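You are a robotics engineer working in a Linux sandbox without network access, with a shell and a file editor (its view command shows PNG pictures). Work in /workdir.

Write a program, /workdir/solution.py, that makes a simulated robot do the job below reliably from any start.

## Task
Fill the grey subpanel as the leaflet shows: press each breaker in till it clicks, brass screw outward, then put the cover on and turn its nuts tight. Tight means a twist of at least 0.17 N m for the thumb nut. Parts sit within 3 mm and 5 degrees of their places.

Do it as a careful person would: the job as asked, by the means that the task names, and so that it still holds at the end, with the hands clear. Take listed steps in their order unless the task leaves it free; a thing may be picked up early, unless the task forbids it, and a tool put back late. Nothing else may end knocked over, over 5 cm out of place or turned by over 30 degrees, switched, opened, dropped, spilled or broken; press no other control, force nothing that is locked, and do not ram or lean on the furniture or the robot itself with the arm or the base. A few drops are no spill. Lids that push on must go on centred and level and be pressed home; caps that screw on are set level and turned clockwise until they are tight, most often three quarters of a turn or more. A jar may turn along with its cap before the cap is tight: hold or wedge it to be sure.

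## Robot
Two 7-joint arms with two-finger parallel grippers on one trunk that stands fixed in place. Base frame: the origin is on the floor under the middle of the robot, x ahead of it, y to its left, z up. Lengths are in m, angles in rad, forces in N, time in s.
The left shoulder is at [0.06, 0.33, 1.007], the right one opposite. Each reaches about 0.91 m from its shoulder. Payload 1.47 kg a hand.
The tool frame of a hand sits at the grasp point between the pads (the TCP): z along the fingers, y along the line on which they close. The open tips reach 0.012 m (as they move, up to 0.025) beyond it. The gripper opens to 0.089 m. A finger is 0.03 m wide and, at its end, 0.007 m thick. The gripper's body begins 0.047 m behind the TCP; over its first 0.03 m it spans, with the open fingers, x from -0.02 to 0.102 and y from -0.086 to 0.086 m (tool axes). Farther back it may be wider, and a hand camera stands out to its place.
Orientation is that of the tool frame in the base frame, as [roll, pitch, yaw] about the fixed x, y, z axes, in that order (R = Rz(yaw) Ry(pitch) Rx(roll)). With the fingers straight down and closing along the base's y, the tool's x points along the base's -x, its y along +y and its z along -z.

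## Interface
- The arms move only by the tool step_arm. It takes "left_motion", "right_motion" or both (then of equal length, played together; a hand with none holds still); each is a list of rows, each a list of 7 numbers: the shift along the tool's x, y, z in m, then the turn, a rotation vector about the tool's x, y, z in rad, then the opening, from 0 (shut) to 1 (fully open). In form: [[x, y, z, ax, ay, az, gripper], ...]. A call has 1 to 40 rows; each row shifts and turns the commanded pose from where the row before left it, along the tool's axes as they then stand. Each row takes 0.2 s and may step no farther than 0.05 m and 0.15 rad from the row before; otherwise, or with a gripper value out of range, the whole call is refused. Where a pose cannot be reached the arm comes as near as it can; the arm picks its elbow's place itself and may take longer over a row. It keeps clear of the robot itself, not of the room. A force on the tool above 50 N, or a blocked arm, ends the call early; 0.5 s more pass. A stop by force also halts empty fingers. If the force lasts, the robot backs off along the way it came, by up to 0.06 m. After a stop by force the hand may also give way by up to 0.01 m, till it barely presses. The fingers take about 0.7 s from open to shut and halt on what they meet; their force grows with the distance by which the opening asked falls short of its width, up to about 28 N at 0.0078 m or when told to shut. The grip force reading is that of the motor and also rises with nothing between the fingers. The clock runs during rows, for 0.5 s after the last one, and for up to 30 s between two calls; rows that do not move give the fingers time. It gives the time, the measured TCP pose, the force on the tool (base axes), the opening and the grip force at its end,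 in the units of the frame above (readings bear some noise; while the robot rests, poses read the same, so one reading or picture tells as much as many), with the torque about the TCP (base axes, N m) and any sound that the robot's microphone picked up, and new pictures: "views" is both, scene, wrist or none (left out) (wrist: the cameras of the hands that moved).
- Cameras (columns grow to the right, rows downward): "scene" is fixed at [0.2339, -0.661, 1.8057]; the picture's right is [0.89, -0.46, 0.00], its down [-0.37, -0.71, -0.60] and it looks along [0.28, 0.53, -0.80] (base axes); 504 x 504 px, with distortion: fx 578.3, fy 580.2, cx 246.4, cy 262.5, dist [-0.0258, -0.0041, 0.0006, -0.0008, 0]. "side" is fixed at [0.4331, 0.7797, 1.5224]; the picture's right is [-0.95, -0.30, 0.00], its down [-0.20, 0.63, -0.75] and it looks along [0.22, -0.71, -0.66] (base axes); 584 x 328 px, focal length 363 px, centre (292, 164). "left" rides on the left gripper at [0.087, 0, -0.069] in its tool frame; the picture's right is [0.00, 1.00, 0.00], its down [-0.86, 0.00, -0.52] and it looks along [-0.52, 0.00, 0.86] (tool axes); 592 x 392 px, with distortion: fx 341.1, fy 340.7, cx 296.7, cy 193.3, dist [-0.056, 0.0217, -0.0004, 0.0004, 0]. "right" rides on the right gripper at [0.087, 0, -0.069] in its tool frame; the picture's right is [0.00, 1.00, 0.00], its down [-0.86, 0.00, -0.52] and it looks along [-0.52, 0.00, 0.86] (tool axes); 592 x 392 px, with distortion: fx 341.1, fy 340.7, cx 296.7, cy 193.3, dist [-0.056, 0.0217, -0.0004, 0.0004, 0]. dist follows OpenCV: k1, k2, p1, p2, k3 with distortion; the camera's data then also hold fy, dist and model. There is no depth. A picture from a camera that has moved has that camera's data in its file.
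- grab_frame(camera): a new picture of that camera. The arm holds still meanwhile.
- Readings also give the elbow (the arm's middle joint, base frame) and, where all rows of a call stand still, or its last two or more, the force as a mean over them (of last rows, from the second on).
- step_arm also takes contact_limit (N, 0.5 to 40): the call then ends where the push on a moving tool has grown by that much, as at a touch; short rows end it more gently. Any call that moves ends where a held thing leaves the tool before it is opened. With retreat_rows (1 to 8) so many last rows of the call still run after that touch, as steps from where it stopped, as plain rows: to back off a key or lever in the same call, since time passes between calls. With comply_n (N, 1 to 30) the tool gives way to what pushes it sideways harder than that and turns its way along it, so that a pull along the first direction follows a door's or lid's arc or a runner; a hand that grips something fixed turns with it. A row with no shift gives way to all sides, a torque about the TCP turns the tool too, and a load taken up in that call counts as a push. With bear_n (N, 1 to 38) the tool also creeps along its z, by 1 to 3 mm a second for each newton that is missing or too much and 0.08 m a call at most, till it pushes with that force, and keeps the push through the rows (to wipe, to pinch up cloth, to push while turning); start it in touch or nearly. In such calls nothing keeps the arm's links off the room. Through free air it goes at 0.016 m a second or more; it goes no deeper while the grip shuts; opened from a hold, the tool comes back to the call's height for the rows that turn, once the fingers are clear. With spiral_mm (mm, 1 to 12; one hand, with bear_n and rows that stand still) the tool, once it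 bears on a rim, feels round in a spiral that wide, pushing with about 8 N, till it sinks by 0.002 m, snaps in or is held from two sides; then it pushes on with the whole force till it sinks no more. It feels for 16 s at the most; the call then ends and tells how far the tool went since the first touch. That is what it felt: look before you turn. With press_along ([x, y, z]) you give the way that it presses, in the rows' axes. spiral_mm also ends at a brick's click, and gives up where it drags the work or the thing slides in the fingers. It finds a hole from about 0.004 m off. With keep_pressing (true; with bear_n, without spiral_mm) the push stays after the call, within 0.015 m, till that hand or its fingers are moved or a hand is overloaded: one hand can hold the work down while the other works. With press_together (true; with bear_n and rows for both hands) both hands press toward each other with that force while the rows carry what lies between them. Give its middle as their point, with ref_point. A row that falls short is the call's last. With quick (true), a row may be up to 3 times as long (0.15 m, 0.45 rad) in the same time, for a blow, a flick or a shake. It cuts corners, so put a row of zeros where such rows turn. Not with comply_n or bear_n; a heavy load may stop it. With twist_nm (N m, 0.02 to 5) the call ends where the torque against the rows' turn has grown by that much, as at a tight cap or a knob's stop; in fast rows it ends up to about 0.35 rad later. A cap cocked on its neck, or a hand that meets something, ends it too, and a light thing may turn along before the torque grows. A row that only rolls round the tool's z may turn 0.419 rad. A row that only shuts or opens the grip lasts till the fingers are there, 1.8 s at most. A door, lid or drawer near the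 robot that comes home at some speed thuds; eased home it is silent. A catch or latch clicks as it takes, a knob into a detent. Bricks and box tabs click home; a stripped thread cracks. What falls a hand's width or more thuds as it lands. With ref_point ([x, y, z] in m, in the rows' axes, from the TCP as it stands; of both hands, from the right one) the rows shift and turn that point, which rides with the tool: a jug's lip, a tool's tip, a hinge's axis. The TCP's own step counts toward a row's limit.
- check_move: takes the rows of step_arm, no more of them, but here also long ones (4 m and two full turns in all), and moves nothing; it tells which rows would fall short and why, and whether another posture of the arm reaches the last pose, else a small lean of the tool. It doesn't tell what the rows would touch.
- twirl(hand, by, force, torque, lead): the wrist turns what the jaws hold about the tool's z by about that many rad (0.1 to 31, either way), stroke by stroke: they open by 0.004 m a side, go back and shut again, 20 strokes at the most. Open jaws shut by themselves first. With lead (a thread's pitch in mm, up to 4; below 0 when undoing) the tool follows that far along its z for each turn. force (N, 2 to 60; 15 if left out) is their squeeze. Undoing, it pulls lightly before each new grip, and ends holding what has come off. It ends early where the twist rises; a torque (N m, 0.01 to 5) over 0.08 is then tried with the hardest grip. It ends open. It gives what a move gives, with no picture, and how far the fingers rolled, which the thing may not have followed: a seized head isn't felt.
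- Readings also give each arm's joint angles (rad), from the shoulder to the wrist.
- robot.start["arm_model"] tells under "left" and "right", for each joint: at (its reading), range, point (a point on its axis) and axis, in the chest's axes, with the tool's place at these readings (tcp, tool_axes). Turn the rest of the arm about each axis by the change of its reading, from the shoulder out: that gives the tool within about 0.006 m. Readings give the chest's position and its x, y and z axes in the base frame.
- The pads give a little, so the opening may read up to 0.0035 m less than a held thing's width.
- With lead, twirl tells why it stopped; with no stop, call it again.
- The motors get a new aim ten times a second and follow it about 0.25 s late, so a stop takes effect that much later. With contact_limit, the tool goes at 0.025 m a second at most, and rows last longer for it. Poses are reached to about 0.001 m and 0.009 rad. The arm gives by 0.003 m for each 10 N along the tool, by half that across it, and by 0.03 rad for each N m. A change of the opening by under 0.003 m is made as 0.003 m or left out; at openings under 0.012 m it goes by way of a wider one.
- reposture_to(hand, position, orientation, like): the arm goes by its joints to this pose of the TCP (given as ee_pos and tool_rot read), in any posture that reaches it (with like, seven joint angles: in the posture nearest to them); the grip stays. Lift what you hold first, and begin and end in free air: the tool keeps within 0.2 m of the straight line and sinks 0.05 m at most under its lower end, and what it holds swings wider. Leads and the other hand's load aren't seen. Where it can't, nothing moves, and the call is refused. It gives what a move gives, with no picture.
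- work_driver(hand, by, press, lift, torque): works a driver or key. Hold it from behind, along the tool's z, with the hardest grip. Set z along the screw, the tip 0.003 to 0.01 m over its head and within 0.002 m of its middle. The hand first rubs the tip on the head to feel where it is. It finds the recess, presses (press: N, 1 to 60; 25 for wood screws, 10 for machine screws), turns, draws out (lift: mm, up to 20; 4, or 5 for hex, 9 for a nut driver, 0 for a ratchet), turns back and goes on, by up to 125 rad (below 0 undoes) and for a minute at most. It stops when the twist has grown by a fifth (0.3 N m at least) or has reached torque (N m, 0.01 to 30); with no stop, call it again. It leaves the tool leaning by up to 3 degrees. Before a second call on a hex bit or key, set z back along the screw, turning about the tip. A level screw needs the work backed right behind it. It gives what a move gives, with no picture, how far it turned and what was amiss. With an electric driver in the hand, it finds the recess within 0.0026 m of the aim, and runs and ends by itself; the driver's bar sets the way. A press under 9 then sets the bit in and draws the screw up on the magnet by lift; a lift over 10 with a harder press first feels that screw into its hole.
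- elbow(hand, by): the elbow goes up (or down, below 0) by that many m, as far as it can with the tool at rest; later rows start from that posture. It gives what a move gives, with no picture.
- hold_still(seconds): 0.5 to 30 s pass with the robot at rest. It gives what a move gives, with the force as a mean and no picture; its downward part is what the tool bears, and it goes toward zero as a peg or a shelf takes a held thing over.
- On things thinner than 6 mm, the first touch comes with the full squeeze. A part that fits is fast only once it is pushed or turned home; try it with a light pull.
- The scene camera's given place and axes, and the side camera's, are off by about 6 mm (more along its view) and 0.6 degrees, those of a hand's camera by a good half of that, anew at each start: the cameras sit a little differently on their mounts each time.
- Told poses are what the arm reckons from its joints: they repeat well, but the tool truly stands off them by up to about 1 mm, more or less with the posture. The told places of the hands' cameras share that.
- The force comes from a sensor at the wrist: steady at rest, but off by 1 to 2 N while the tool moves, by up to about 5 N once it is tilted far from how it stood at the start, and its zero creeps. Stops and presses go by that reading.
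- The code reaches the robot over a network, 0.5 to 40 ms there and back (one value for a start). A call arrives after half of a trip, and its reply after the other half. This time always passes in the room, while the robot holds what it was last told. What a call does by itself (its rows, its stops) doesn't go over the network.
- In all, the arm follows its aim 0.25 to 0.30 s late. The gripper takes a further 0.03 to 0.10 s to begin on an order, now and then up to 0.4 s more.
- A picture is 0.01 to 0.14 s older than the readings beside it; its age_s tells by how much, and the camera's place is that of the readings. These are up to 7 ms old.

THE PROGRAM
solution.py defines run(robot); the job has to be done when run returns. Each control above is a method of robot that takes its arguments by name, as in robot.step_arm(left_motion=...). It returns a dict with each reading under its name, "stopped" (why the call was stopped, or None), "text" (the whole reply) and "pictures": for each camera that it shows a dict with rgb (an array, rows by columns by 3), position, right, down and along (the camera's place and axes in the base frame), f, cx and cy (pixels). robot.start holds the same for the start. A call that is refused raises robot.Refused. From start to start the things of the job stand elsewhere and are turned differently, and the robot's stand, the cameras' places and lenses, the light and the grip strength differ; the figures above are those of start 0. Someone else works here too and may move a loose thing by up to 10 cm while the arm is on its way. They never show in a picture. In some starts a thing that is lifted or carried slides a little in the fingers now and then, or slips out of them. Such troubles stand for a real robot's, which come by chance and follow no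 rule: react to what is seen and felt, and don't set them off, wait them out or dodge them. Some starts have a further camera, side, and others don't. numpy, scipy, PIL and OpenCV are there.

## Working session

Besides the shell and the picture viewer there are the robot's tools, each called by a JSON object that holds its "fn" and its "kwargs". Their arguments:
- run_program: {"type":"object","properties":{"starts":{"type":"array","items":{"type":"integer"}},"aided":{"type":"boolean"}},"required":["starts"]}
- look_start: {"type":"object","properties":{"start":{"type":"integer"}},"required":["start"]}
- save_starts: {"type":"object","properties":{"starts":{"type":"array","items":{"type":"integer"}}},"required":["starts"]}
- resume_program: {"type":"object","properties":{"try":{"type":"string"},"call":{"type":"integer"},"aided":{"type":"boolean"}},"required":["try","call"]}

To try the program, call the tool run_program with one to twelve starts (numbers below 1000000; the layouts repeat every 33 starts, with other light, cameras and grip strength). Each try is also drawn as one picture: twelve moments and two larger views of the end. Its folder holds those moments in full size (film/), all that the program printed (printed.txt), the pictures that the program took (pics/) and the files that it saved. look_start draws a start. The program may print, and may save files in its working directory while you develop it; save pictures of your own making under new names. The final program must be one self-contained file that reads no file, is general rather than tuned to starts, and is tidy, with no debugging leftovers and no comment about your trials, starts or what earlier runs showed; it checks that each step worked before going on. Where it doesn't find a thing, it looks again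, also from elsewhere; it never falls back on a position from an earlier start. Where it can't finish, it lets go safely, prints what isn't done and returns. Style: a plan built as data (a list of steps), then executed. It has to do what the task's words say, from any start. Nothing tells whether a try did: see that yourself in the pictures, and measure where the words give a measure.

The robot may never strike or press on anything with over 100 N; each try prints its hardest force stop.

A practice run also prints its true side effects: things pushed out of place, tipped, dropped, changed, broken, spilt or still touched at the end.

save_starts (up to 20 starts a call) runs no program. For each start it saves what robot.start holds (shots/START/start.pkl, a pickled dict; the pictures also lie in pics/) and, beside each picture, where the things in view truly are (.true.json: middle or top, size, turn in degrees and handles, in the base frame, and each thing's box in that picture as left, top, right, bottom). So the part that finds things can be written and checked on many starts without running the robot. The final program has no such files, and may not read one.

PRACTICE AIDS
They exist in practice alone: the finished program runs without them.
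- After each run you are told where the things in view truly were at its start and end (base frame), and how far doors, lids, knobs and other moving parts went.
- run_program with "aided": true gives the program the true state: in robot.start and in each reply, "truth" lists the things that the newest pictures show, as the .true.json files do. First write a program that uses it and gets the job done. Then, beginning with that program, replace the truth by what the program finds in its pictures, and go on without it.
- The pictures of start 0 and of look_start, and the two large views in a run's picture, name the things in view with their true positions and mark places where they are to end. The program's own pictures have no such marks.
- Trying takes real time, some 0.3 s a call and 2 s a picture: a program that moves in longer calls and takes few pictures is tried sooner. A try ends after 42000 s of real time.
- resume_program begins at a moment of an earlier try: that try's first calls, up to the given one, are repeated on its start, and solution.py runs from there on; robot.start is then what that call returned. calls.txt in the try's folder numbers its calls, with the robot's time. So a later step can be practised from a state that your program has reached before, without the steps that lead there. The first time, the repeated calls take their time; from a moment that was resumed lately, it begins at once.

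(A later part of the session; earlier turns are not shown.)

View /workdir/tmp/a.png

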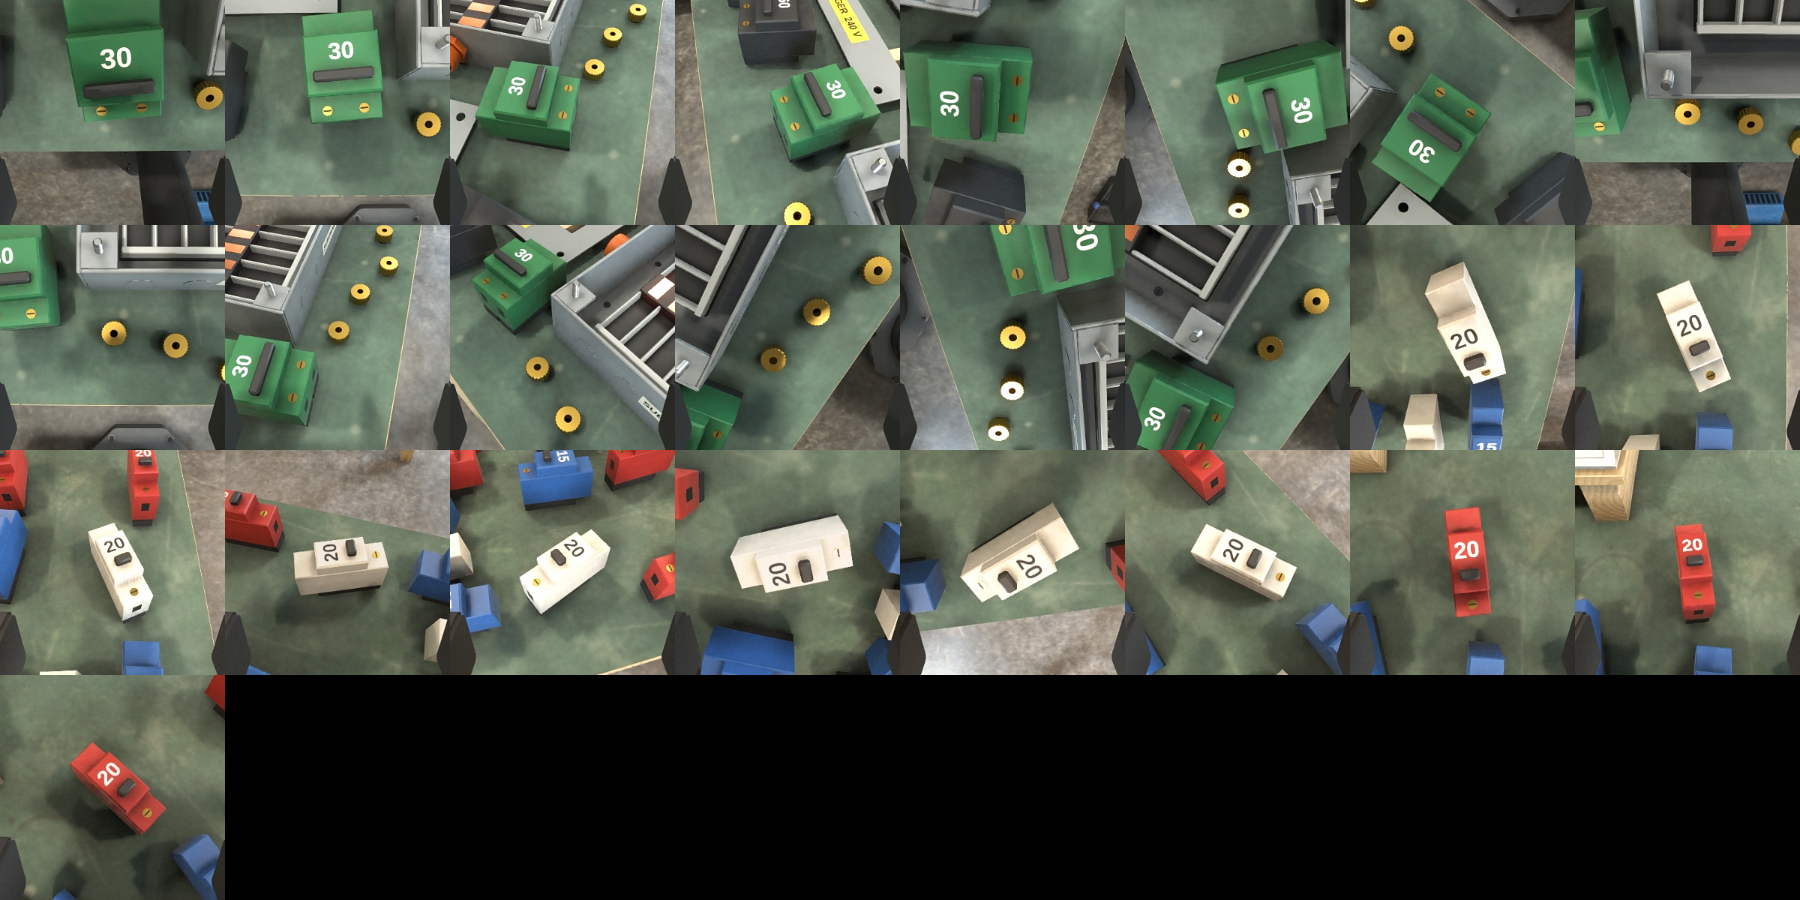

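```bash
cd /workdir; ls; ls src dev tmp runs | head -150; cat src/a_geometry.py
```

```text
dev
pics
runs
shots
solution.py
src
start0
tmp
dev:
base0.py
base1.py
dbg0.py
e1.py
e10.py
e11.py
e12.py
e13.py
e14.py
e2.py
e3.py
e4.py
e5.py
e6.py
e7.py
e8.py
e9.py
kin0.py
m0.py

runs:
003_start1
004_start0
005_start0
006_start0
007_start0
008_start0
009_start0
010_start0
011_start0
012_start0
013_start0
014_start132
014_start33
014_start66
014_start99
015_start101
015_start102
015_start103
015_start104
015_start105
015_start106
015_start107
015_start108
016_start101
016_start102
016_start103
016_start104
017_start105
017_start106
017_start107
017_start108
018_start200
018_start201
018_start202
018_start203
018_start204
018_start205
018_start206
018_start207
018_start208
018_start209
019_start200
019_start206

src:
a_geometry.py
b_vision.py
c_arm.py

tmp:
a.png
b.png
ba.py
cal.pkl
cal2.pkl
cam.py
efit.py
fitbrk.py
fitcov.py
fitpanel.py
he0.pkl
lib.py
obs.pkl
off.py
panelpar.pkl
s1.py
s2.py
s3.py
sheet.py
t1.py
t2.py
t3.py
t4.py
t5.py
t6.py
t7.py
things200.pkl
things201.pkl
things206.pkl
things209.pkl
truth.py
v.py
"""Fill the subpanel as its leaflet shows, put the cover on and turn the thumb nuts tight.

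Every thing is a few convex solids. The hand cameras are calibrated on the panel, things are found and
followed by fitting their edges to the pictures, and grasps are chosen by reach and clearance. The job is
the list PLAN; each step is carried out, checked and, if need be, put right before the next one begins.
"""
import itertools
from dataclasses import dataclass
from functools import cached_property

import cv2
import numpy as np
from numpy.linalg import inv, norm
from scipy.spatial import ConvexHull
from scipy.spatial.transform import Rotation

MM = 0.001
X, Y, Z = np.eye(3)


# ---------------------------------------------------------------- poses (4 x 4, metres and degrees)

def shift(*xyz):
    pose = np.eye(4)
    pose[:3, 3] = np.ravel(xyz)
    return pose


def spin(axis, degrees=1.0):
    pose = np.eye(4)
    pose[:3, :3] = Rotation.from_rotvec(np.radians(degrees) * np.asarray(axis)).as_matrix()
    return pose


def up(pose, height):
    return shift(0, 0, height) @ pose


def place(pose, points):
    return np.asarray(points) @ pose[:3, :3].T + pose[:3, 3]


def nudge(pose, step, pivot):
    """Shift a pose by step[:3] and turn it about the pivot by step[3:] (radians)."""
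    return shift(pivot + step[:3]) @ spin(np.degrees(step[3:])) @ shift(-pivot) @ pose


def offset(pose, goal, point=(0, 0, 0)):
    """The shift of a point and the turn (radians) that take a pose to the goal."""
    turn = Rotation.from_matrix(goal[:3, :3] @ pose[:3, :3].T).as_rotvec()
    return np.r_[place(goal, point) - place(pose, point), turn]


def heading(pose):
    return np.degrees(np.arctan2(pose[1, 0], pose[0, 0]))


def tilt(pose):
    return np.degrees(np.arccos(np.clip(pose[2, 2], -1, 1)))


def grid(*axes):
    return np.array(list(itertools.product(*map(np.atleast_1d, axes))), float)


# ---------------------------------------------------------------- shapes (given in millimetres)

# Colour of a surface: mean and spread of log(red / green), log(blue / green) and log(brightness).
TINTS = {
    "red": ((0.92, -0.15, 4.5), (0.25, 0.17, 1.5)),
    "blue": ((-0.33, 0.38, 4.5), (0.17, 0.17, 1.5)),
    "green": ((-0.48, -0.43, 4.4), (0.16, 0.16, 1.5)),
    "white": ((0.04, -0.09, 5.4), (0.10, 0.13, 0.65)),
    "black": ((0.06, -0.06, 3.7), (0.09, 0.13, 0.6)),
    "grey": ((0.03, -0.05, 5.0), (0.09, 0.13, 0.6)),
    "brass": ((0.17, -0.72, 5.0), (0.17, 0.28, 1.0)),
    "copper": ((0.52, -0.50, 4.8), (0.17, 0.25, 1.0)),
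}
GAZES = Rotation.random(300, random_state=1).apply(Z)


def box(xs, ys, zs, bevel=0):
    """A box whose top edges may be bevelled."""
    if not bevel:
        return grid(xs, ys, zs)
    inset = np.array([bevel, -bevel])
    return np.vstack([grid(xs, ys, (zs[0], zs[1] - bevel)), grid(xs + inset, ys + inset, zs[1])])


def ring(x, y, radius, zs, sides=12):
    angles = np.arange(sides) * 2 * np.pi / sides
    return np.array([(x + radius * np.cos(a), y + radius * np.sin(a), z) for a in angles for z in np.atleast_1d(zs)])


def both(half):
    return np.array([-half, half])


class Shape:
    """Convex solids and flat marks on them, with sample points on their edges and probes of their colours."""

    def __init__(self, solids, marks=(), probes=(), step=3):
        hulls = [ConvexHull(solid * MM) for solid in solids]
        faces = [np.unique(hull.equations.round(6), axis=0) for hull in hulls]
        self.planes = np.array([np.resize(f, (max(map(len, faces)), 4)) for f in faces])
        self.corners = np.vstack(solids) * MM
        self.centre = (self.corners.min(0) + self.corners.max(0)) / 2
        self.radius = norm(self.corners - self.centre, axis=1).max()

        lines = []
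        for hull in hulls:
            for i, k in itertools.product(range(len(hull.simplices)), range(3)):
                j = hull.neighbors[i, k]
                normals = hull.equations[[i, j], :3]
                if j > i and normals[0] @ normals[1] < 0.995:
                    lines.append((*hull.points[np.delete(hull.simplices[i], k)], normals))
        for mark in marks:
            outline = mark[ConvexHull(mark[:, :2]).vertices] * MM
            lines += [(a, b, np.array([Z, -Z])) for a, b in zip(outline, np.roll(outline, 1, 0))]
        samples = []
        for a, b, normals in lines:
            length = norm(b - a)
            if length > 4 * MM or abs(b - a)[2] < 1e-6:
                count = max(1, round(length / (step * MM)))
                samples += [(a + (b - a) * (k + 0.5) / count, (b - a) / length, normals) for k in range(count)]
        points, tangents, normals = map(np.array, zip(*samples))
        outside = self.depth(points) < 0.1 * MM
        self.points, self.tangents, self.normals = points[outside], tangents[outside], normals[outside]
        self.sharp = np.einsum("ij,ij->i", self.normals[:, 0], self.normals[:, 1]) < 0.8
        self.probes = np.vstack([np.zeros((0, 3))] + [p for _, p in probes]) * MM
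        self.tints = np.array([list(TINTS).index(name) for name, p in probes for _ in p], int)

    def depth(self, points):
        """How deep each point lies in the shape; below zero outside."""
        return -(np.tensordot(points, self.planes[..., :3], (-1, -1)) + self.planes[..., 3]).max(-1).min(-1)

    def hides(self, points, eye):
        start = np.tensordot(points, self.planes[..., :3], (-1, -1)) + self.planes[..., 3] + 0.1 * MM
        slope = self.planes[..., :3] @ eye + self.planes[..., 3] + 0.1 * MM - start
        cut = -start / np.where(np.abs(slope) < 1e-12, 1e-12, slope)
        enter = np.where(slope < 0, cut, 0).max(-1).clip(min=0)
        leave = np.where(slope >= 0, cut, 1).min(-1).clip(max=1)
        return (enter < leave).any(-1)

    def shows(self, eye, which=slice(None)):
        """Which edge samples make an edge for an eye in the shape's own frame."""
        points = self.points[which]
        facing = np.einsum("ijk,ik->ij", self.normals[which], eye - points) > 0
        return np.where(self.sharp[which], facing.any(1), facing[:, 0] != facing[:, 1]) & ~self.hides(points, eye)

    @cached_property
    def sketch(self):
        """A few edge samples and the probes, and which of them show along each of the GAZES."""
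        eyes = self.centre + 0.25 * GAZES
        some = np.random.default_rng(0).permutation(len(self.points))[:int(120 + 1000 * self.radius)]
        shown = np.array([np.r_[self.shows(eye, some), ~self.hides(self.probes, eye)] for eye in eyes])
        points = np.vstack([self.points[some], self.probes]) - self.centre
        return points.astype(np.float32), self.tangents[some].astype(np.float32), shown


PITCH = 25.4
NOSE_TOP = 64.2
RIM = 62.5
STUD_TOP = 76.7
STUDS = grid(both(95), both(120), 0)
COVER_THICK = 3
NUT_RADIUS, NUT_TALL = 11, 15


def breaker_shape(tint, poles):
    """Origin under the middle, x toward the brass screw."""
    half = poles * PITCH / 2 - 0.3
    middles = (np.arange(poles) - (poles - 1) / 2) * PITCH
    across = both(half - 6)
    solids = [box((-22, 38), y + both(10.4), (0, 15)) for y in middles]
    solids += [box(both(38), both(half), (15, 51)),
               box(both(20), both(half - 0.3), (51, NOSE_TOP), 1.35),
               box((4.7, 11.5), both(half - 6), (NOSE_TOP, 70.7), 1)]
    probes = [(tint, grid((-33, -25), across, 51)), (tint, grid((-17, 1, 16), across, NOSE_TOP)),
              (tint, grid((-30, -10, 10, 30), both(half), (22, 44))), (tint, grid(both(10), both(half), 57)),
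              (tint, grid(both(38), across, (20, 46))), (tint, grid(-30, across, 15)),
              ("black", grid(8, across * (0.2 + 0.3 * poles), 70.7)), ("black", grid(8, both(half - 6), 67.5)),
              ("black", grid((-14, 8, 30), both(half - 2), 7)), ("black", grid((-14, 8, 30), across, 0)),
              ("brass", grid(30 + both(2), middles, 51.5))]
    return Shape(solids, [ring(30, y, 4, 51.5, 12) for y in middles], probes)


def panel_shape():
    """Origin under the middle, the cable gland on the +y wall."""
    slots = (np.arange(8) - 3.5) * PITCH
    solids = [box(both(110), both(135), (0, 10)), box(both(15.1), both(102.9), (0, 22.6))]
    for side in (-1, 1):
        xs = side * np.array([15, 79])
        for y in (np.arange(9) - 4) * PITCH:
            solids.append(np.vstack([grid(xs, y + both(1.76), (0, 18.5)), grid(xs, y, 22.6)]))
        solids += [box(side * np.array([78, 84.1]), both(103.9), (0, 21)),
                   box(side * np.array([107, 110]), both(135), (0, RIM)),
                   box(both(109.7), side * np.array([132, 135]), (0, RIM))]
    for x, y, _ in STUDS:
        solids += [box(np.sign(x) * np.array([83, 109]), np.sign(y) * np.array([108, 134]), (RIM - 3, RIM)),
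                   ring(x, y, 3, (RIM, STUD_TOP))]
    solids.append(ring(0, 35, 16, (135, 156))[:, [0, 2, 1]])
    probes = [("copper", grid(both(8), slots, 22.6)), ("black", grid(0, slots[1:] - PITCH / 2, 22.6)),
              ("copper", grid((-5, 0, 5), (140, 146, 152), 51)), ("grey", grid(both(87), both(112), RIM))]
    return Shape(solids, [grid(both(15.1), y + both(6.4), 22.6) for y in slots], probes, step=6)


def cover_shape():
    """Origin under the middle of the plate, the yellow label at -x."""
    plate = (0, COVER_THICK)
    solids = [box(both(18.3), both(135), plate), box(both(6), both(42), (15.4, 27), 1.5)]
    for side in (-1, 1):
        solids += [box(side * np.array([60.3, 110]), both(135), plate),
                   box(both(110), side * np.array([102.2, 135]), plate),
                   box(both(5), side * np.array([30, 40]), (COVER_THICK, 16))]
    marks = [ring(x, y, 4.1, COVER_THICK) for x, y, _ in STUDS] + [grid((-97, -75), both(55.1), COVER_THICK)]
    probes = [("grey", grid((-103, -68, -13, 13, 68, 103), (-110, -70, 70, 110), COVER_THICK)),
              ("grey", grid((70, 85, 100), (-40, 0, 40), COVER_THICK)), ("black", grid(0, (-30, -10, 10, 30), 27)),
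              ("brass", grid((-94, -78), np.linspace(-50, 50, 6), COVER_THICK))]
    return Shape(solids, marks, probes, step=5)


def nut_shape():
    """Origin under the middle."""
    probes = [("brass", ring(0, 0, 7, (0, NUT_TALL), 6)), ("brass", ring(0, 0, NUT_RADIUS, NUT_TALL / 2, 6))]
    return Shape([ring(0, 0, NUT_RADIUS, (0, NUT_TALL), 24)], [ring(0, 0, 3.25, z) for z in (0, NUT_TALL)], probes)


POLES = {"main": 2, "double": 2, "red": 1, "blue": 1, "white": 1}
SHAPES = {kind: breaker_shape({"main": "black", "double": "green"}.get(kind, kind), poles)
          for kind, poles in POLES.items()}
SHAPES.update(panel=panel_shape(), cover=cover_shape(), nut=nut_shape())


@dataclass(eq=False)
class Thing:
    kind: str
    pose: np.ndarray
    fitted: bool = False

    @property
    def shape(self):
        return SHAPES[self.kind]

    @property
    def centre(self):
        return place(self.pose, self.shape.centre)

    def depth(self, points):
        return self.shape.depth(place(inv(self.pose), points))


# ---------------------------------------------------------------- the gripper

FULLY_OPEN = 0.0888
CAMERA = np.array([0.087, 0, -0.069])
GAZE = np.array([-0.516, 0, 0.857])
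DOWN = spin(X, 180)
PAD_HALF = 0.015


def tip(width):
    """How far the finger tips reach beyond the TCP at an opening."""
    return 0.025 - 0.013 * (max(width - 0.014, 0) / 0.075) ** 2.3


def finger_boxes(width):
    """Pad, backing, knuckle and link of both fingers, as ranges along the tool's axes."""
    parts = [(15, (0, 7), (0, 42)), (9, (0, 13), (9, 50)), (12, (3, 22), (37, 70)), (12, (8, 45), (52, 72))]
    return [(both(half) * MM, side * (width / 2 + np.array(out) * MM), tip(width) - np.array(back) * MM)
            for side in (-1, 1) for half, out, back in parts]
```

```bash
cd /workdir; cat src/b_vision.py
```

```text
# ---------------------------------------------------------------- vision

BINS = 8
FLAT = np.array([0.01, 0.01, 0.0003, 0.002, 0.002, 0.2])
FREE = np.array([0.01, 0.01, 0.01, 0.2, 0.2, 0.2])


class View:
    """An undistorted picture of a hand camera. The mount, shared by its pictures, corrects the told pose."""

    def __init__(self, picture, mount, tool, width):
        self.mount, self.tool = mount, tool
        self.told = shift(picture["position"])
        axes = np.array([picture[name] for name in ("right", "down", "along")]).T
        self.told[:3, :3] = Rotation.from_matrix(axes).as_matrix()
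        self.focal = np.array([picture["f"], picture.get("fy", picture["f"])])
        self.middle = np.array([picture["cx"], picture["cy"]])
        lens = np.array([[self.focal[0], 0, self.middle[0]], [0, self.focal[1], self.middle[1]], [0, 0, 1]])
        rgb = np.asarray(picture["rgb"], np.float32)
        self.size = np.array(rgb.shape[1::-1])
        maps = cv2.initUndistortRectifyMap(lens, np.array(picture.get("dist", np.zeros(5)), float), None, lens,
                                           tuple(self.size), cv2.CV_32FC1)
        rgb = cv2.remap(rgb, *maps, cv2.INTER_CUBIC, borderMode=cv2.BORDER_REPLICATE)
        self.rgb = cv2.GaussianBlur(rgb.clip(0, 255), (0, 0), 0.6)
        self.fingers = [place(tool, grid(*ranges)) for ranges in finger_boxes(width)]

    @property
    def pose(self):
        return self.told @ self.mount

    @property
    def eye(self):
        return self.pose[:3, 3]

    def project(self, points):
        local = place(inv(self.pose), points)
        return local[..., :2] / local[..., 2:].clip(min=0.01) * self.focal + self.middle

    def pixels(self, uv):
        u, v = np.moveaxis((uv + 0.5).clip(0, self.size - 1).astype(int), -1, 0)
        return v, u

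    @cached_property
    def clear(self):
        """The pixels that show neither the fingers nor the picture's border."""
        mask = np.zeros(self.rgb.shape[:2], np.uint8)
        mask[1:-1, 1:-1] = 1
        for corners in self.fingers:
            cv2.fillConvexPoly(mask, cv2.convexHull(self.project(corners).astype(np.int32)), 0)
        return cv2.erode(mask, np.ones((7, 7))) > 0

    @cached_property
    def tints(self):
        """For each tint, how well each pixel agrees with it (0 to 1); polished brass may also glare."""
        red, green, blue = np.moveaxis(np.log(self.rgb + 8), -1, 0)
        colour = np.dstack([red - green, blue - green, np.log(self.rgb.mean(-1) + 8)])
        agree = {name: np.exp(-(((colour - np.float32(mean)) / np.float32(spread)) ** 2).sum(-1) ** 2 / 8)
                 for name, (mean, spread) in TINTS.items()}
        agree["brass"] = np.maximum(agree["brass"], 0.8 * (self.rgb[..., :2].min(-1) > 235))
        return np.array(list(agree.values()), np.float16)

    @cached_property
    def gaps(self):
        """For each direction, how many pixels away the nearest edge of that direction is."""
        level = cv2.GaussianBlur(100 * np.log(self.rgb + 30), (0, 0), 0.8)
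        dx, dy = (cv2.Sobel(level, cv2.CV_32F, *order) for order in ((1, 0), (0, 1)))
        edges = cv2.Canny(dx.astype(np.int16), dy.astype(np.int16), 12, 24, L2gradient=True) > 0
        along = np.arctan2(2 * (dx * dy).sum(-1), (dx ** 2 - dy ** 2).sum(-1)) / 2 + np.pi / 2
        apart = (along * BINS / np.pi - np.arange(BINS)[:, None, None] + BINS / 2) % BINS - BINS / 2
        return np.array([cv2.distanceTransform(np.uint8(~edges | (np.abs(a) > 0.8)), cv2.DIST_L2, 3).clip(max=99)
                         for a in apart], np.float16)

    def sees(self, points, others=()):
        seen = self.clear[self.pixels(self.project(points))]
        for other in others:
            if seen.any() and norm(other.centre - points.mean(0)) < 0.15 + other.shape.radius:
                back = inv(other.pose)
                seen[seen] = ~other.shape.hides(place(back, points[seen]), place(back, self.eye))
        return seen

    def match(self, thing, others, reach):
        """Look across each visible edge sample of a thing for the picture's edge.

        Gives the samples (in the thing's frame), their normals in the picture, the found edges' places
        along those normals, and a weight that is zero where nothing was found.
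        """
        shape = thing.shape
        which = np.flatnonzero(shape.shows(place(inv(thing.pose), self.eye)))
        which = which[self.sees(place(thing.pose, shape.points[which]), others)]
        points = shape.points[which]
        if not len(which):
            return points, np.zeros((0, 2)), np.zeros(0), np.zeros(0)
        uv = self.project(place(thing.pose, points))
        along = self.project(place(thing.pose, points + 1e-4 * shape.tangents[which])) - uv
        along /= norm(along, axis=1, keepdims=True) + 1e-12
        normal = along[:, ::-1] * [1, -1]
        steps = np.arange(-reach - 1, reach + 1.01, 0.5)
        profile = 0
        for aside in (-1.5, 0, 1.5):
            at = np.float32((uv + aside * along)[:, None] + normal[:, None] * steps[:, None])
            profile += cv2.remap(self.rgb, at[..., 0], at[..., 1], cv2.INTER_CUBIC, borderMode=cv2.BORDER_REPLICATE)
        slope = norm(profile[:, 2:] - profile[:, :-2], axis=2) / 3
        before, here, after, steps = slope[:, :-2], slope[:, 1:-1], slope[:, 2:], steps[2:-2]
        contrast = here / (profile[:, 2:-2].mean(2) / 3 + 60) * ((here >= after) & (here > before))
        best = np.arange(len(uv)), (np.sqrt(contrast) * np.exp(-(steps / reach) ** 2)).argmax(1)
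        bend = np.minimum(before[best] - 2 * here[best] + after[best], -1e-6)
        found = steps[best[1]] + (0.25 * (before[best] - after[best]) / bend).clip(-0.25, 0.25)
        weight = np.where(contrast[best] > 0.025, (contrast[best] / 0.12).clip(max=1), 0)
        return points, normal, (normal * uv).sum(1) + found, weight

    def misfit(self, pose, match):
        """The matched points, their misses in pixels, and how those grow as the points shift."""
        points, normal, found, _ = match
        points = place(pose, points)
        local = place(inv(self.pose), points)
        across = normal * self.focal / local[:, 2:]
        slope = np.c_[across, -(across * local[:, :2]).sum(1) / local[:, 2]] @ self.pose[:3, :3].T
        return points, (self.project(points) * normal).sum(1) - found, slope


def refine(thing, views, others=(), give=FLAT, reaches=(5, 3, 2, 1.5), calibrate=False):
    """Fit a thing's pose to the pictures' edges, and with calibrate the camera mounts as well.

    give is how far the pose may be expected to shift and turn along the base axes.
    """
    mounts = list({id(view.mount): view.mount for view in views}.values()) if calibrate else []
    stiffness = np.r_[give, np.tile([0.005] * 3 + [0.006] * 3, len(mounts))] ** -2.0
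    first = thing.pose
    for reach in reaches:
        matches = [view.match(thing, others, reach) for view in views]
        for _ in range(3):
            moved = [offset(first, thing.pose, thing.shape.centre)] + [offset(np.eye(4), m) for m in mounts]
            normal, pull = np.diag(stiffness), stiffness * np.concatenate(moved)
            for view, match in zip(views, matches):
                points, miss, slope = view.misfit(thing.pose, match)
                rows = np.c_[slope, np.cross(points - thing.centre, slope)]
                axes = view.pose[:3, :3]
                for mount in mounts:
                    own = np.c_[slope @ axes, np.cross(points - view.eye, slope) @ axes]
                    rows = np.c_[rows, -own * (mount is view.mount)]
                weight = match[3] / (1 + (miss / max(0.4, reach / 3)) ** 2)
                normal += rows.T @ (weight[:, None] * rows)
                pull += rows.T @ (weight * miss)
            steps = -np.linalg.solve(normal, pull).reshape(-1, 6)
            thing.pose = nudge(thing.pose, steps[0], thing.centre)
            for mount, step in zip(mounts, steps[1:]):
                mount[:] = mount @ nudge(np.eye(4), step, np.zeros(3))
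    return thing


def evidence(thing, views, others=()):
    """The shares of a thing's visible edges and colours that the pictures confirm, and the share in view."""
    edges, colours = [], []
    probes = place(thing.pose, thing.shape.probes)
    for view in views:
        match = view.match(thing, others, 2.5)
        edges.append((match[3] > 0) & (np.abs(view.misfit(thing.pose, match)[1]) < 1.2))
        seen = view.sees(probes, [thing, *others])
        colours.append(view.tints[(thing.shape.tints[seen], *view.pixels(view.project(probes[seen])))])
    edges, colours = np.concatenate(edges), np.concatenate(colours).astype(float)
    return edges.sum() / max(len(edges), 1), colours.sum() / max(len(colours), 1), len(edges) / len(thing.shape.points)


def rate(shape, turns, centres, views, slack):
    """Score many poses of a shape at once by the edges and colours that they would explain."""
    if len(turns) > 2000:
        parts = np.array_split(np.arange(len(turns)), len(turns) // 2000 + 1)
        return np.concatenate([rate(shape, turns[k], centres[k], views, slack) for k in parts])
    points, tangents, shown = shape.sketch
    count = len(tangents)
    total = np.zeros(len(turns))
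    for view in views:
        near = np.flatnonzero((np.abs(view.project(centres) - view.middle) < 0.6 * view.size).all(1))
        axes = np.float32(turns[near].transpose(0, 2, 1) @ view.pose[:3, :3])
        origin = np.float32(place(inv(view.pose), centres[near]))
        local = points @ axes + origin[:, None]
        depth = local[..., 2:].clip(min=0.02)
        ray = local[..., :2] / depth
        v, u = view.pixels(ray * np.float32(view.focal) + np.float32(view.middle))
        seen = shown[(np.einsum("hij,hj->hi", axes, -origin) @ GAZES.T).argmax(1)] & view.clear[v, u]
        along = tangents @ axes
        along = along[..., :2] - ray[:, :count] * along[..., 2:]
        bins = np.rint(np.arctan2(along[..., 1], along[..., 0]) * (BINS / np.pi)).astype(int) % BINS
        gap = view.gaps[bins, v[:, :count], u[:, :count]] * depth[:, :count, 0] / np.float32(view.focal[0] * slack)
        total[near] += (seen[:, :count] * (1 / (1 + gap ** 2) - 0.45)).sum(1)
        total[near] += 2 * (seen[:, count:] * (view.tints[shape.tints, v[:, count:], u[:, count:]] - 0.5)).sum(1)
    return total


def search(kind, turns, centres, views, give=FLAT, keep=30):
    """The most promising poses of a kind near the given ones, best first."""
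    shape, chance = SHAPES[kind], np.random.default_rng(0)
    scale = max(1, shape.radius / 0.1)
    order = np.argsort(-rate(shape, turns, centres, views, 4 * MM * scale))[:3000]
    chosen = []
    while len(order) and len(chosen) < keep:
        chosen.append(order[0])
        alike = np.einsum("hij,ij->h", turns[order], turns[order[0]]) > 2.8
        order = order[~alike | (norm(centres[order] - centres[order[0]], axis=1) > 0.012 * scale)]
    if not chosen:
        return []
    turns, centres = turns[chosen], centres[chosen]
    for size in np.geomspace(4 * MM * scale, 0.7 * MM, 9):
        spread = np.minimum(give, np.repeat([size, size / shape.radius], 3))
        steps = chance.normal(size=(len(turns), 50, 6)) * spread * (np.arange(50) > 0)[:, None]
        turned = Rotation.from_rotvec(steps[..., 3:].reshape(-1, 3)).as_matrix() @ turns.repeat(50, 0)
        shifted = (centres[:, None] + steps[..., :3]).reshape(-1, 3)
        scores = rate(shape, turned, shifted, views, size + 0.7 * MM).reshape(-1, 50)
        best = scores.argmax(1) + 50 * np.arange(len(turns))
        turns, centres, scores = turned[best], shifted[best], scores.max(1)
    found = []
    for k in np.argsort(-scores)[:(scores > 0).sum()]:
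        pose = shift(centres[k])
        pose[:3, :3] = turns[k]
        found.append(Thing(kind, pose @ shift(-shape.centre)))
    return found


def likely(kind, centres, views):
    """Those centres at which most pictures show the kind's main colour."""
    tint = np.bincount(SHAPES[kind].tints).argmax()
    votes = np.zeros(len(centres))
    for view in views:
        at = view.pixels(view.project(centres))
        near = cv2.dilate(cv2.blur(np.float32(view.tints[tint]), (5, 5)), np.ones((9, 9)))
        votes += view.clear[at] * (near[at] - 0.4)
    return centres[votes > 0]


def lying(kind, attitudes, spots, level, views, turn_step=15):
    """Turns and centres of a kind that rests at a level on these spots, in any attitude and heading."""
    shape, turns, centres = SHAPES[kind], [], []
    for attitude in attitudes:
        height = level - place(attitude, shape.corners - shape.centre)[:, 2].min()
        there = np.c_[spots, np.full(len(spots), height)]
        there = likely(kind, there, views) if shape.radius < 0.1 else there
        for angle in range(0, 360, turn_step):
            turns.append(np.broadcast_to((spin(Z, angle) @ attitude)[:3, :3], (len(there), 3, 3)))
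            centres.append(there)
    return np.concatenate(turns), np.concatenate(centres)
```

```bash
cd /workdir; cat src/c_arm.py; cat dev/dbg0.py; cat dev/e14.py
```

```text
# ---------------------------------------------------------------- the arms

class Setback(Exception):
    """A step went wrong in a way that a new look and a new attempt may put right."""


class Arm:
    """One arm. The robot takes only relative rows, so aim keeps track of where they have led."""

    def __init__(self, robot, name):
        self.robot, self.name = robot, name
        self.side = 1 if name == "left" else -1
        self.shoulder = np.array([0.06, 0.33 * self.side, 1.007])
        self.mount = np.eye(4)
        self.sounds = []
        self.read(robot.start)
        self.aim, self.opening = self.pose, self.width

    def read(self, reply):
        self.pose = shift(reply[self.name + "_ee_pos"])
        self.pose[:3, :3] = Rotation.from_euler("xyz", reply[self.name + "_tool_rot"]).as_matrix()
        self.force = np.array(reply[self.name + "_wrist_force"])
        self.moment = np.array(reply[self.name + "_moment"])
        self.width = reply[self.name + "_grip_width"]
        self.roll = np.degrees(reply[self.name + "_joint angles"][6]) * self.side
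        self.stopped = reply.get("stopped")
        if reply.get("heard"):
            self.sounds.append(str(reply["heard"]))

    def slack(self, poses):
        """How much farther the arm could stretch at these tool poses."""
        along = poses[..., :3, 2]
        wrist = poses[..., :3, 3] - 0.247 * along - self.shoulder
        return 0.649 - np.hypot((wrist * along).sum(-1), norm(np.cross(wrist, along), axis=-1) - 0.076)

    def winding(self, poses, near=0):
        """The bearing of the wrist from the shoulder, and the tool's turn about the vertical beyond it."""
        wrist = poses[..., :3, 3] - 0.247 * poses[..., :3, 2] - self.shoulder
        bearing = np.degrees(np.arctan2(wrist[..., 1], wrist[..., 0]))
        turn = np.degrees(np.arctan2(poses[..., 1, 0] + poses[..., 0, 1], poses[..., 0, 0] - poses[..., 1, 1]))
        return bearing, near + (turn - bearing - near + 180) % 360 - 180

    def reaches(self, poses, margin=0.008):
        slack = self.slack(poses)
        return (slack > margin) & (slack < 0.36) & (np.abs(self.winding(poses)[1]) < 160) & (poses[..., 2, 2] < -0.3)

    def path(self, start, goal, step, turn):
        """Poses from start to goal that turn the way the wrist allows and keep an upright load upright."""
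        sweep = sum(self.winding(goal)) - sum(self.winding(start, self.roll if abs(self.roll) > 150 else 0))
        rest = np.degrees(offset(start, spin(Z, -sweep) @ goal)[3:])
        way = goal[:3, 3] - start[:3, 3]
        count = int(max(1, np.ceil(norm(way) / step), np.ceil((abs(sweep) + norm(rest)) / turn)))
        for part in np.arange(1, count) / count:
            pose = spin(Z, part * sweep) @ spin(rest, part) @ start
            pose[:3, 3] = start[:3, 3] + part * way
            short = min(0, self.slack(pose) - min(0.01, self.slack(start), self.slack(goal)))
            outward = (pose[:3, 3] - 0.247 * pose[:3, 2] - self.shoulder) * [1, 1, 0]
            yield shift(short * outward / norm(outward)) @ pose
        yield goal

    def follow(self, poses, still=0, **options):
        """Play one row for each pose. Gives the reason if the robot stopped early."""
        steps = []
        for pose in poses:
            steps.append(offset(np.eye(4), inv(self.aim) @ pose))
            self.aim = pose
        rows = [[*map(float, step), float(min(1, self.opening / FULLY_OPEN))] for step in steps + [np.zeros(6)] * still]
        for first in range(0, len(rows), 40):
            self.read(self.robot.step_arm(**{self.name + "_motion": rows[first:first + 40]}, **options))
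            if self.stopped:
                self.aim = self.pose
                break
        return self.stopped

    def move(self, *goals, step=0.035, turn=8, **options):
        starts = (self.aim, *goals)
        return self.follow([p for a, b in zip(starts, goals) for p in self.path(a, b, step, turn)], **options)

    def touch(self, goal, limit, step=0.005):
        """Go toward the goal until the push on the tool has grown by limit. Tells whether it has."""
        return bool(self.move(goal, step=step, contact_limit=limit))

    def grip(self, opening):
        self.opening = opening
        self.follow([], still=1)

    def settle(self, goal, within=0.4 * MM, point=(0, 0, 0), tries=6):
        """Trim the arm's landing error until a point that rides with the tool is where the goal has it."""
        for attempt in range(tries):
            miss = offset(self.pose, goal, point)
            if norm(miss[:3] * [1, 1, 0.4]) < within and norm(miss[3:]) < within / 0.07:
                break
            self.aim = nudge(goal, -miss * (0.6 if attempt else 0.9), place(goal, point))
            if self.move(goal, step=0.01):
                return
        self.aim = goal

    def travel(self, goal, **options):
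        """Go through free air, keeping to the height of the higher end."""
        self.aim = self.pose
        rise = goal[2, 3] - self.pose[2, 3]
        corner = up(self.pose, rise) if rise > 0 else up(goal, -rise)
        corners = [corner] if abs(rise) > 0.01 and self.slack(corner) > 0.01 else []
        if self.move(*corners, goal, still=1, **options):
            raise Setback(f"the {self.name} arm was stopped: {self.stopped}")

    def look(self):
        reply = self.robot.grab_frame(camera=self.name)
        return View(reply["pictures"][self.name], self.mount, self.pose, self.width)


def leaning(turn, lean):
    """The tool pointing down, its camera side toward the heading turn and the wrist leaning back from that."""
    return spin(Z, turn) @ spin(Y, -lean) @ DOWN


def pinch(point, turn, lean, width):
    """The tool pose that has the low corner of the pads at a point."""
    pose = leaning(turn, lean)
    return shift(np.array(point) - place(pose, [-PAD_HALF, 0, tip(width)])) @ pose


def watching(point, turn, lean, distance):
    """The tool pose from which the hand camera looks at a point."""
    pose = leaning(turn, lean)
    return shift(np.array(point) - place(pose, CAMERA + distance * GAZE)) @ pose


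import pickle, sys, os, time
np.set_printoptions(precision=2, suppress=True, linewidth=170)
U = np.array([1000, 1000, 1000, 57.3, 57.3, 57.3])
def pic(a, name):
    o = a.robot.grab_frame(camera=a.name); p = dict(o['pictures'][a.name]); p.update(tool=a.pose, width=a.width, truth=o.get('truth'), mount=a.mount.copy())
    pickle.dump(p, open(name + '.pkl', 'wb')); v = View(p, a.mount, a.pose, a.width); v.truth = p['truth']; return v
def run(robot):
    sys.stdout=open('log.txt','w',buffering=1)
    A={h:Arm(robot,h) for h in('left','right')}
    truth=list(robot.start['truth'])
    for h,s in (('left',1),('right',-1)):
        a=A[h]; V=[]; a.opening=FULLY_OPEN
        for k,(tgt,hd,lean,d) in enumerate([((0.70,0.15*s),0,31,0.34),((0.715,-0.02),-60*s,31,0.27),((0.715,-0.02),-95*s,28,0.25),((0.715,-0.02),-30*s,52,0.27),((0.715,-0.02),20*s,33,0.25),((0.69,0.0),-30*s,14,0.23)]):
            T=watching((*tgt,0.74),hd,lean,d); a.travel(T); print(h,k,a.slack(T).round(3),a.winding(T),a.roll,offset(a.pose,T)*U); V.append(pic(a,'%s%d'%(h[0],k)))
        p=Thing('panel',shift(0.715,-0.02,0.74))
        refine(p,V,give=np.array([.02,.02,.02,.002,.002,.1]),reaches=(14,12,10,8,7,6,5,4,3,2,1.5),calibrate=True); print(p.pose[:3,3]*1000,offset(np.eye(4),a.mount)*U,[round(evidence(p,[v])[0],2) for v in V])
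        print(robot.check_move(**{h+'_motion':[[0,0,0.02,0,0,0,1],[0.5,0,0,0,0,0,1]]}))
        tg=[t for t in truth if t['name'].startswith('double' if s>0 else 'white')][:1]+[t for t in truth if t['name'].startswith('thumb' if s>0 else 'red')][:1]+([t for t in truth if 'cover' in t['name']] if s>0 else [])
        for j,t in enumerate(tg):
            k=0
            for hd,lean in[(0,0),(0,31),(0,60),(-75,60),(75,60),(-80,5),(80,5),(-40,45),(-140*s,30)]:
                for d in np.arange(0.12,0.4,0.005):
                    T=watching(np.array(t['centre'])+[0,0,0.015*('breaker' in t['name'])],hd,lean,d)
                    if place(T,grid((-.015,.015),0,.025))[:,2].min()>0.835: break
                if not a.reaches(T): continue
                a.travel(T); e=offset(a.pose,T)*U; n0=a.pose; E=[]
                for i in range(5):
                    a.settle(T,0.00001,tries=1) if i==0 else None
                    if i: 
                        miss=offset(a.pose,T); a.aim=nudge(T,-miss*0.6,T[:3,3]); a.move(T)
                    E.append((offset(a.pose,T)*U)[[0,1,2,5]].round(1))
                print(j,k,round(d,3),e.round(1),*E); pic(a,'%so%d_%d'%(h[0],j,k)); k+=1
        a.travel(pinch((0.45,0.42*s,1.0),0,0,0.04))
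    sys.stdout=sys.__stdout__
```

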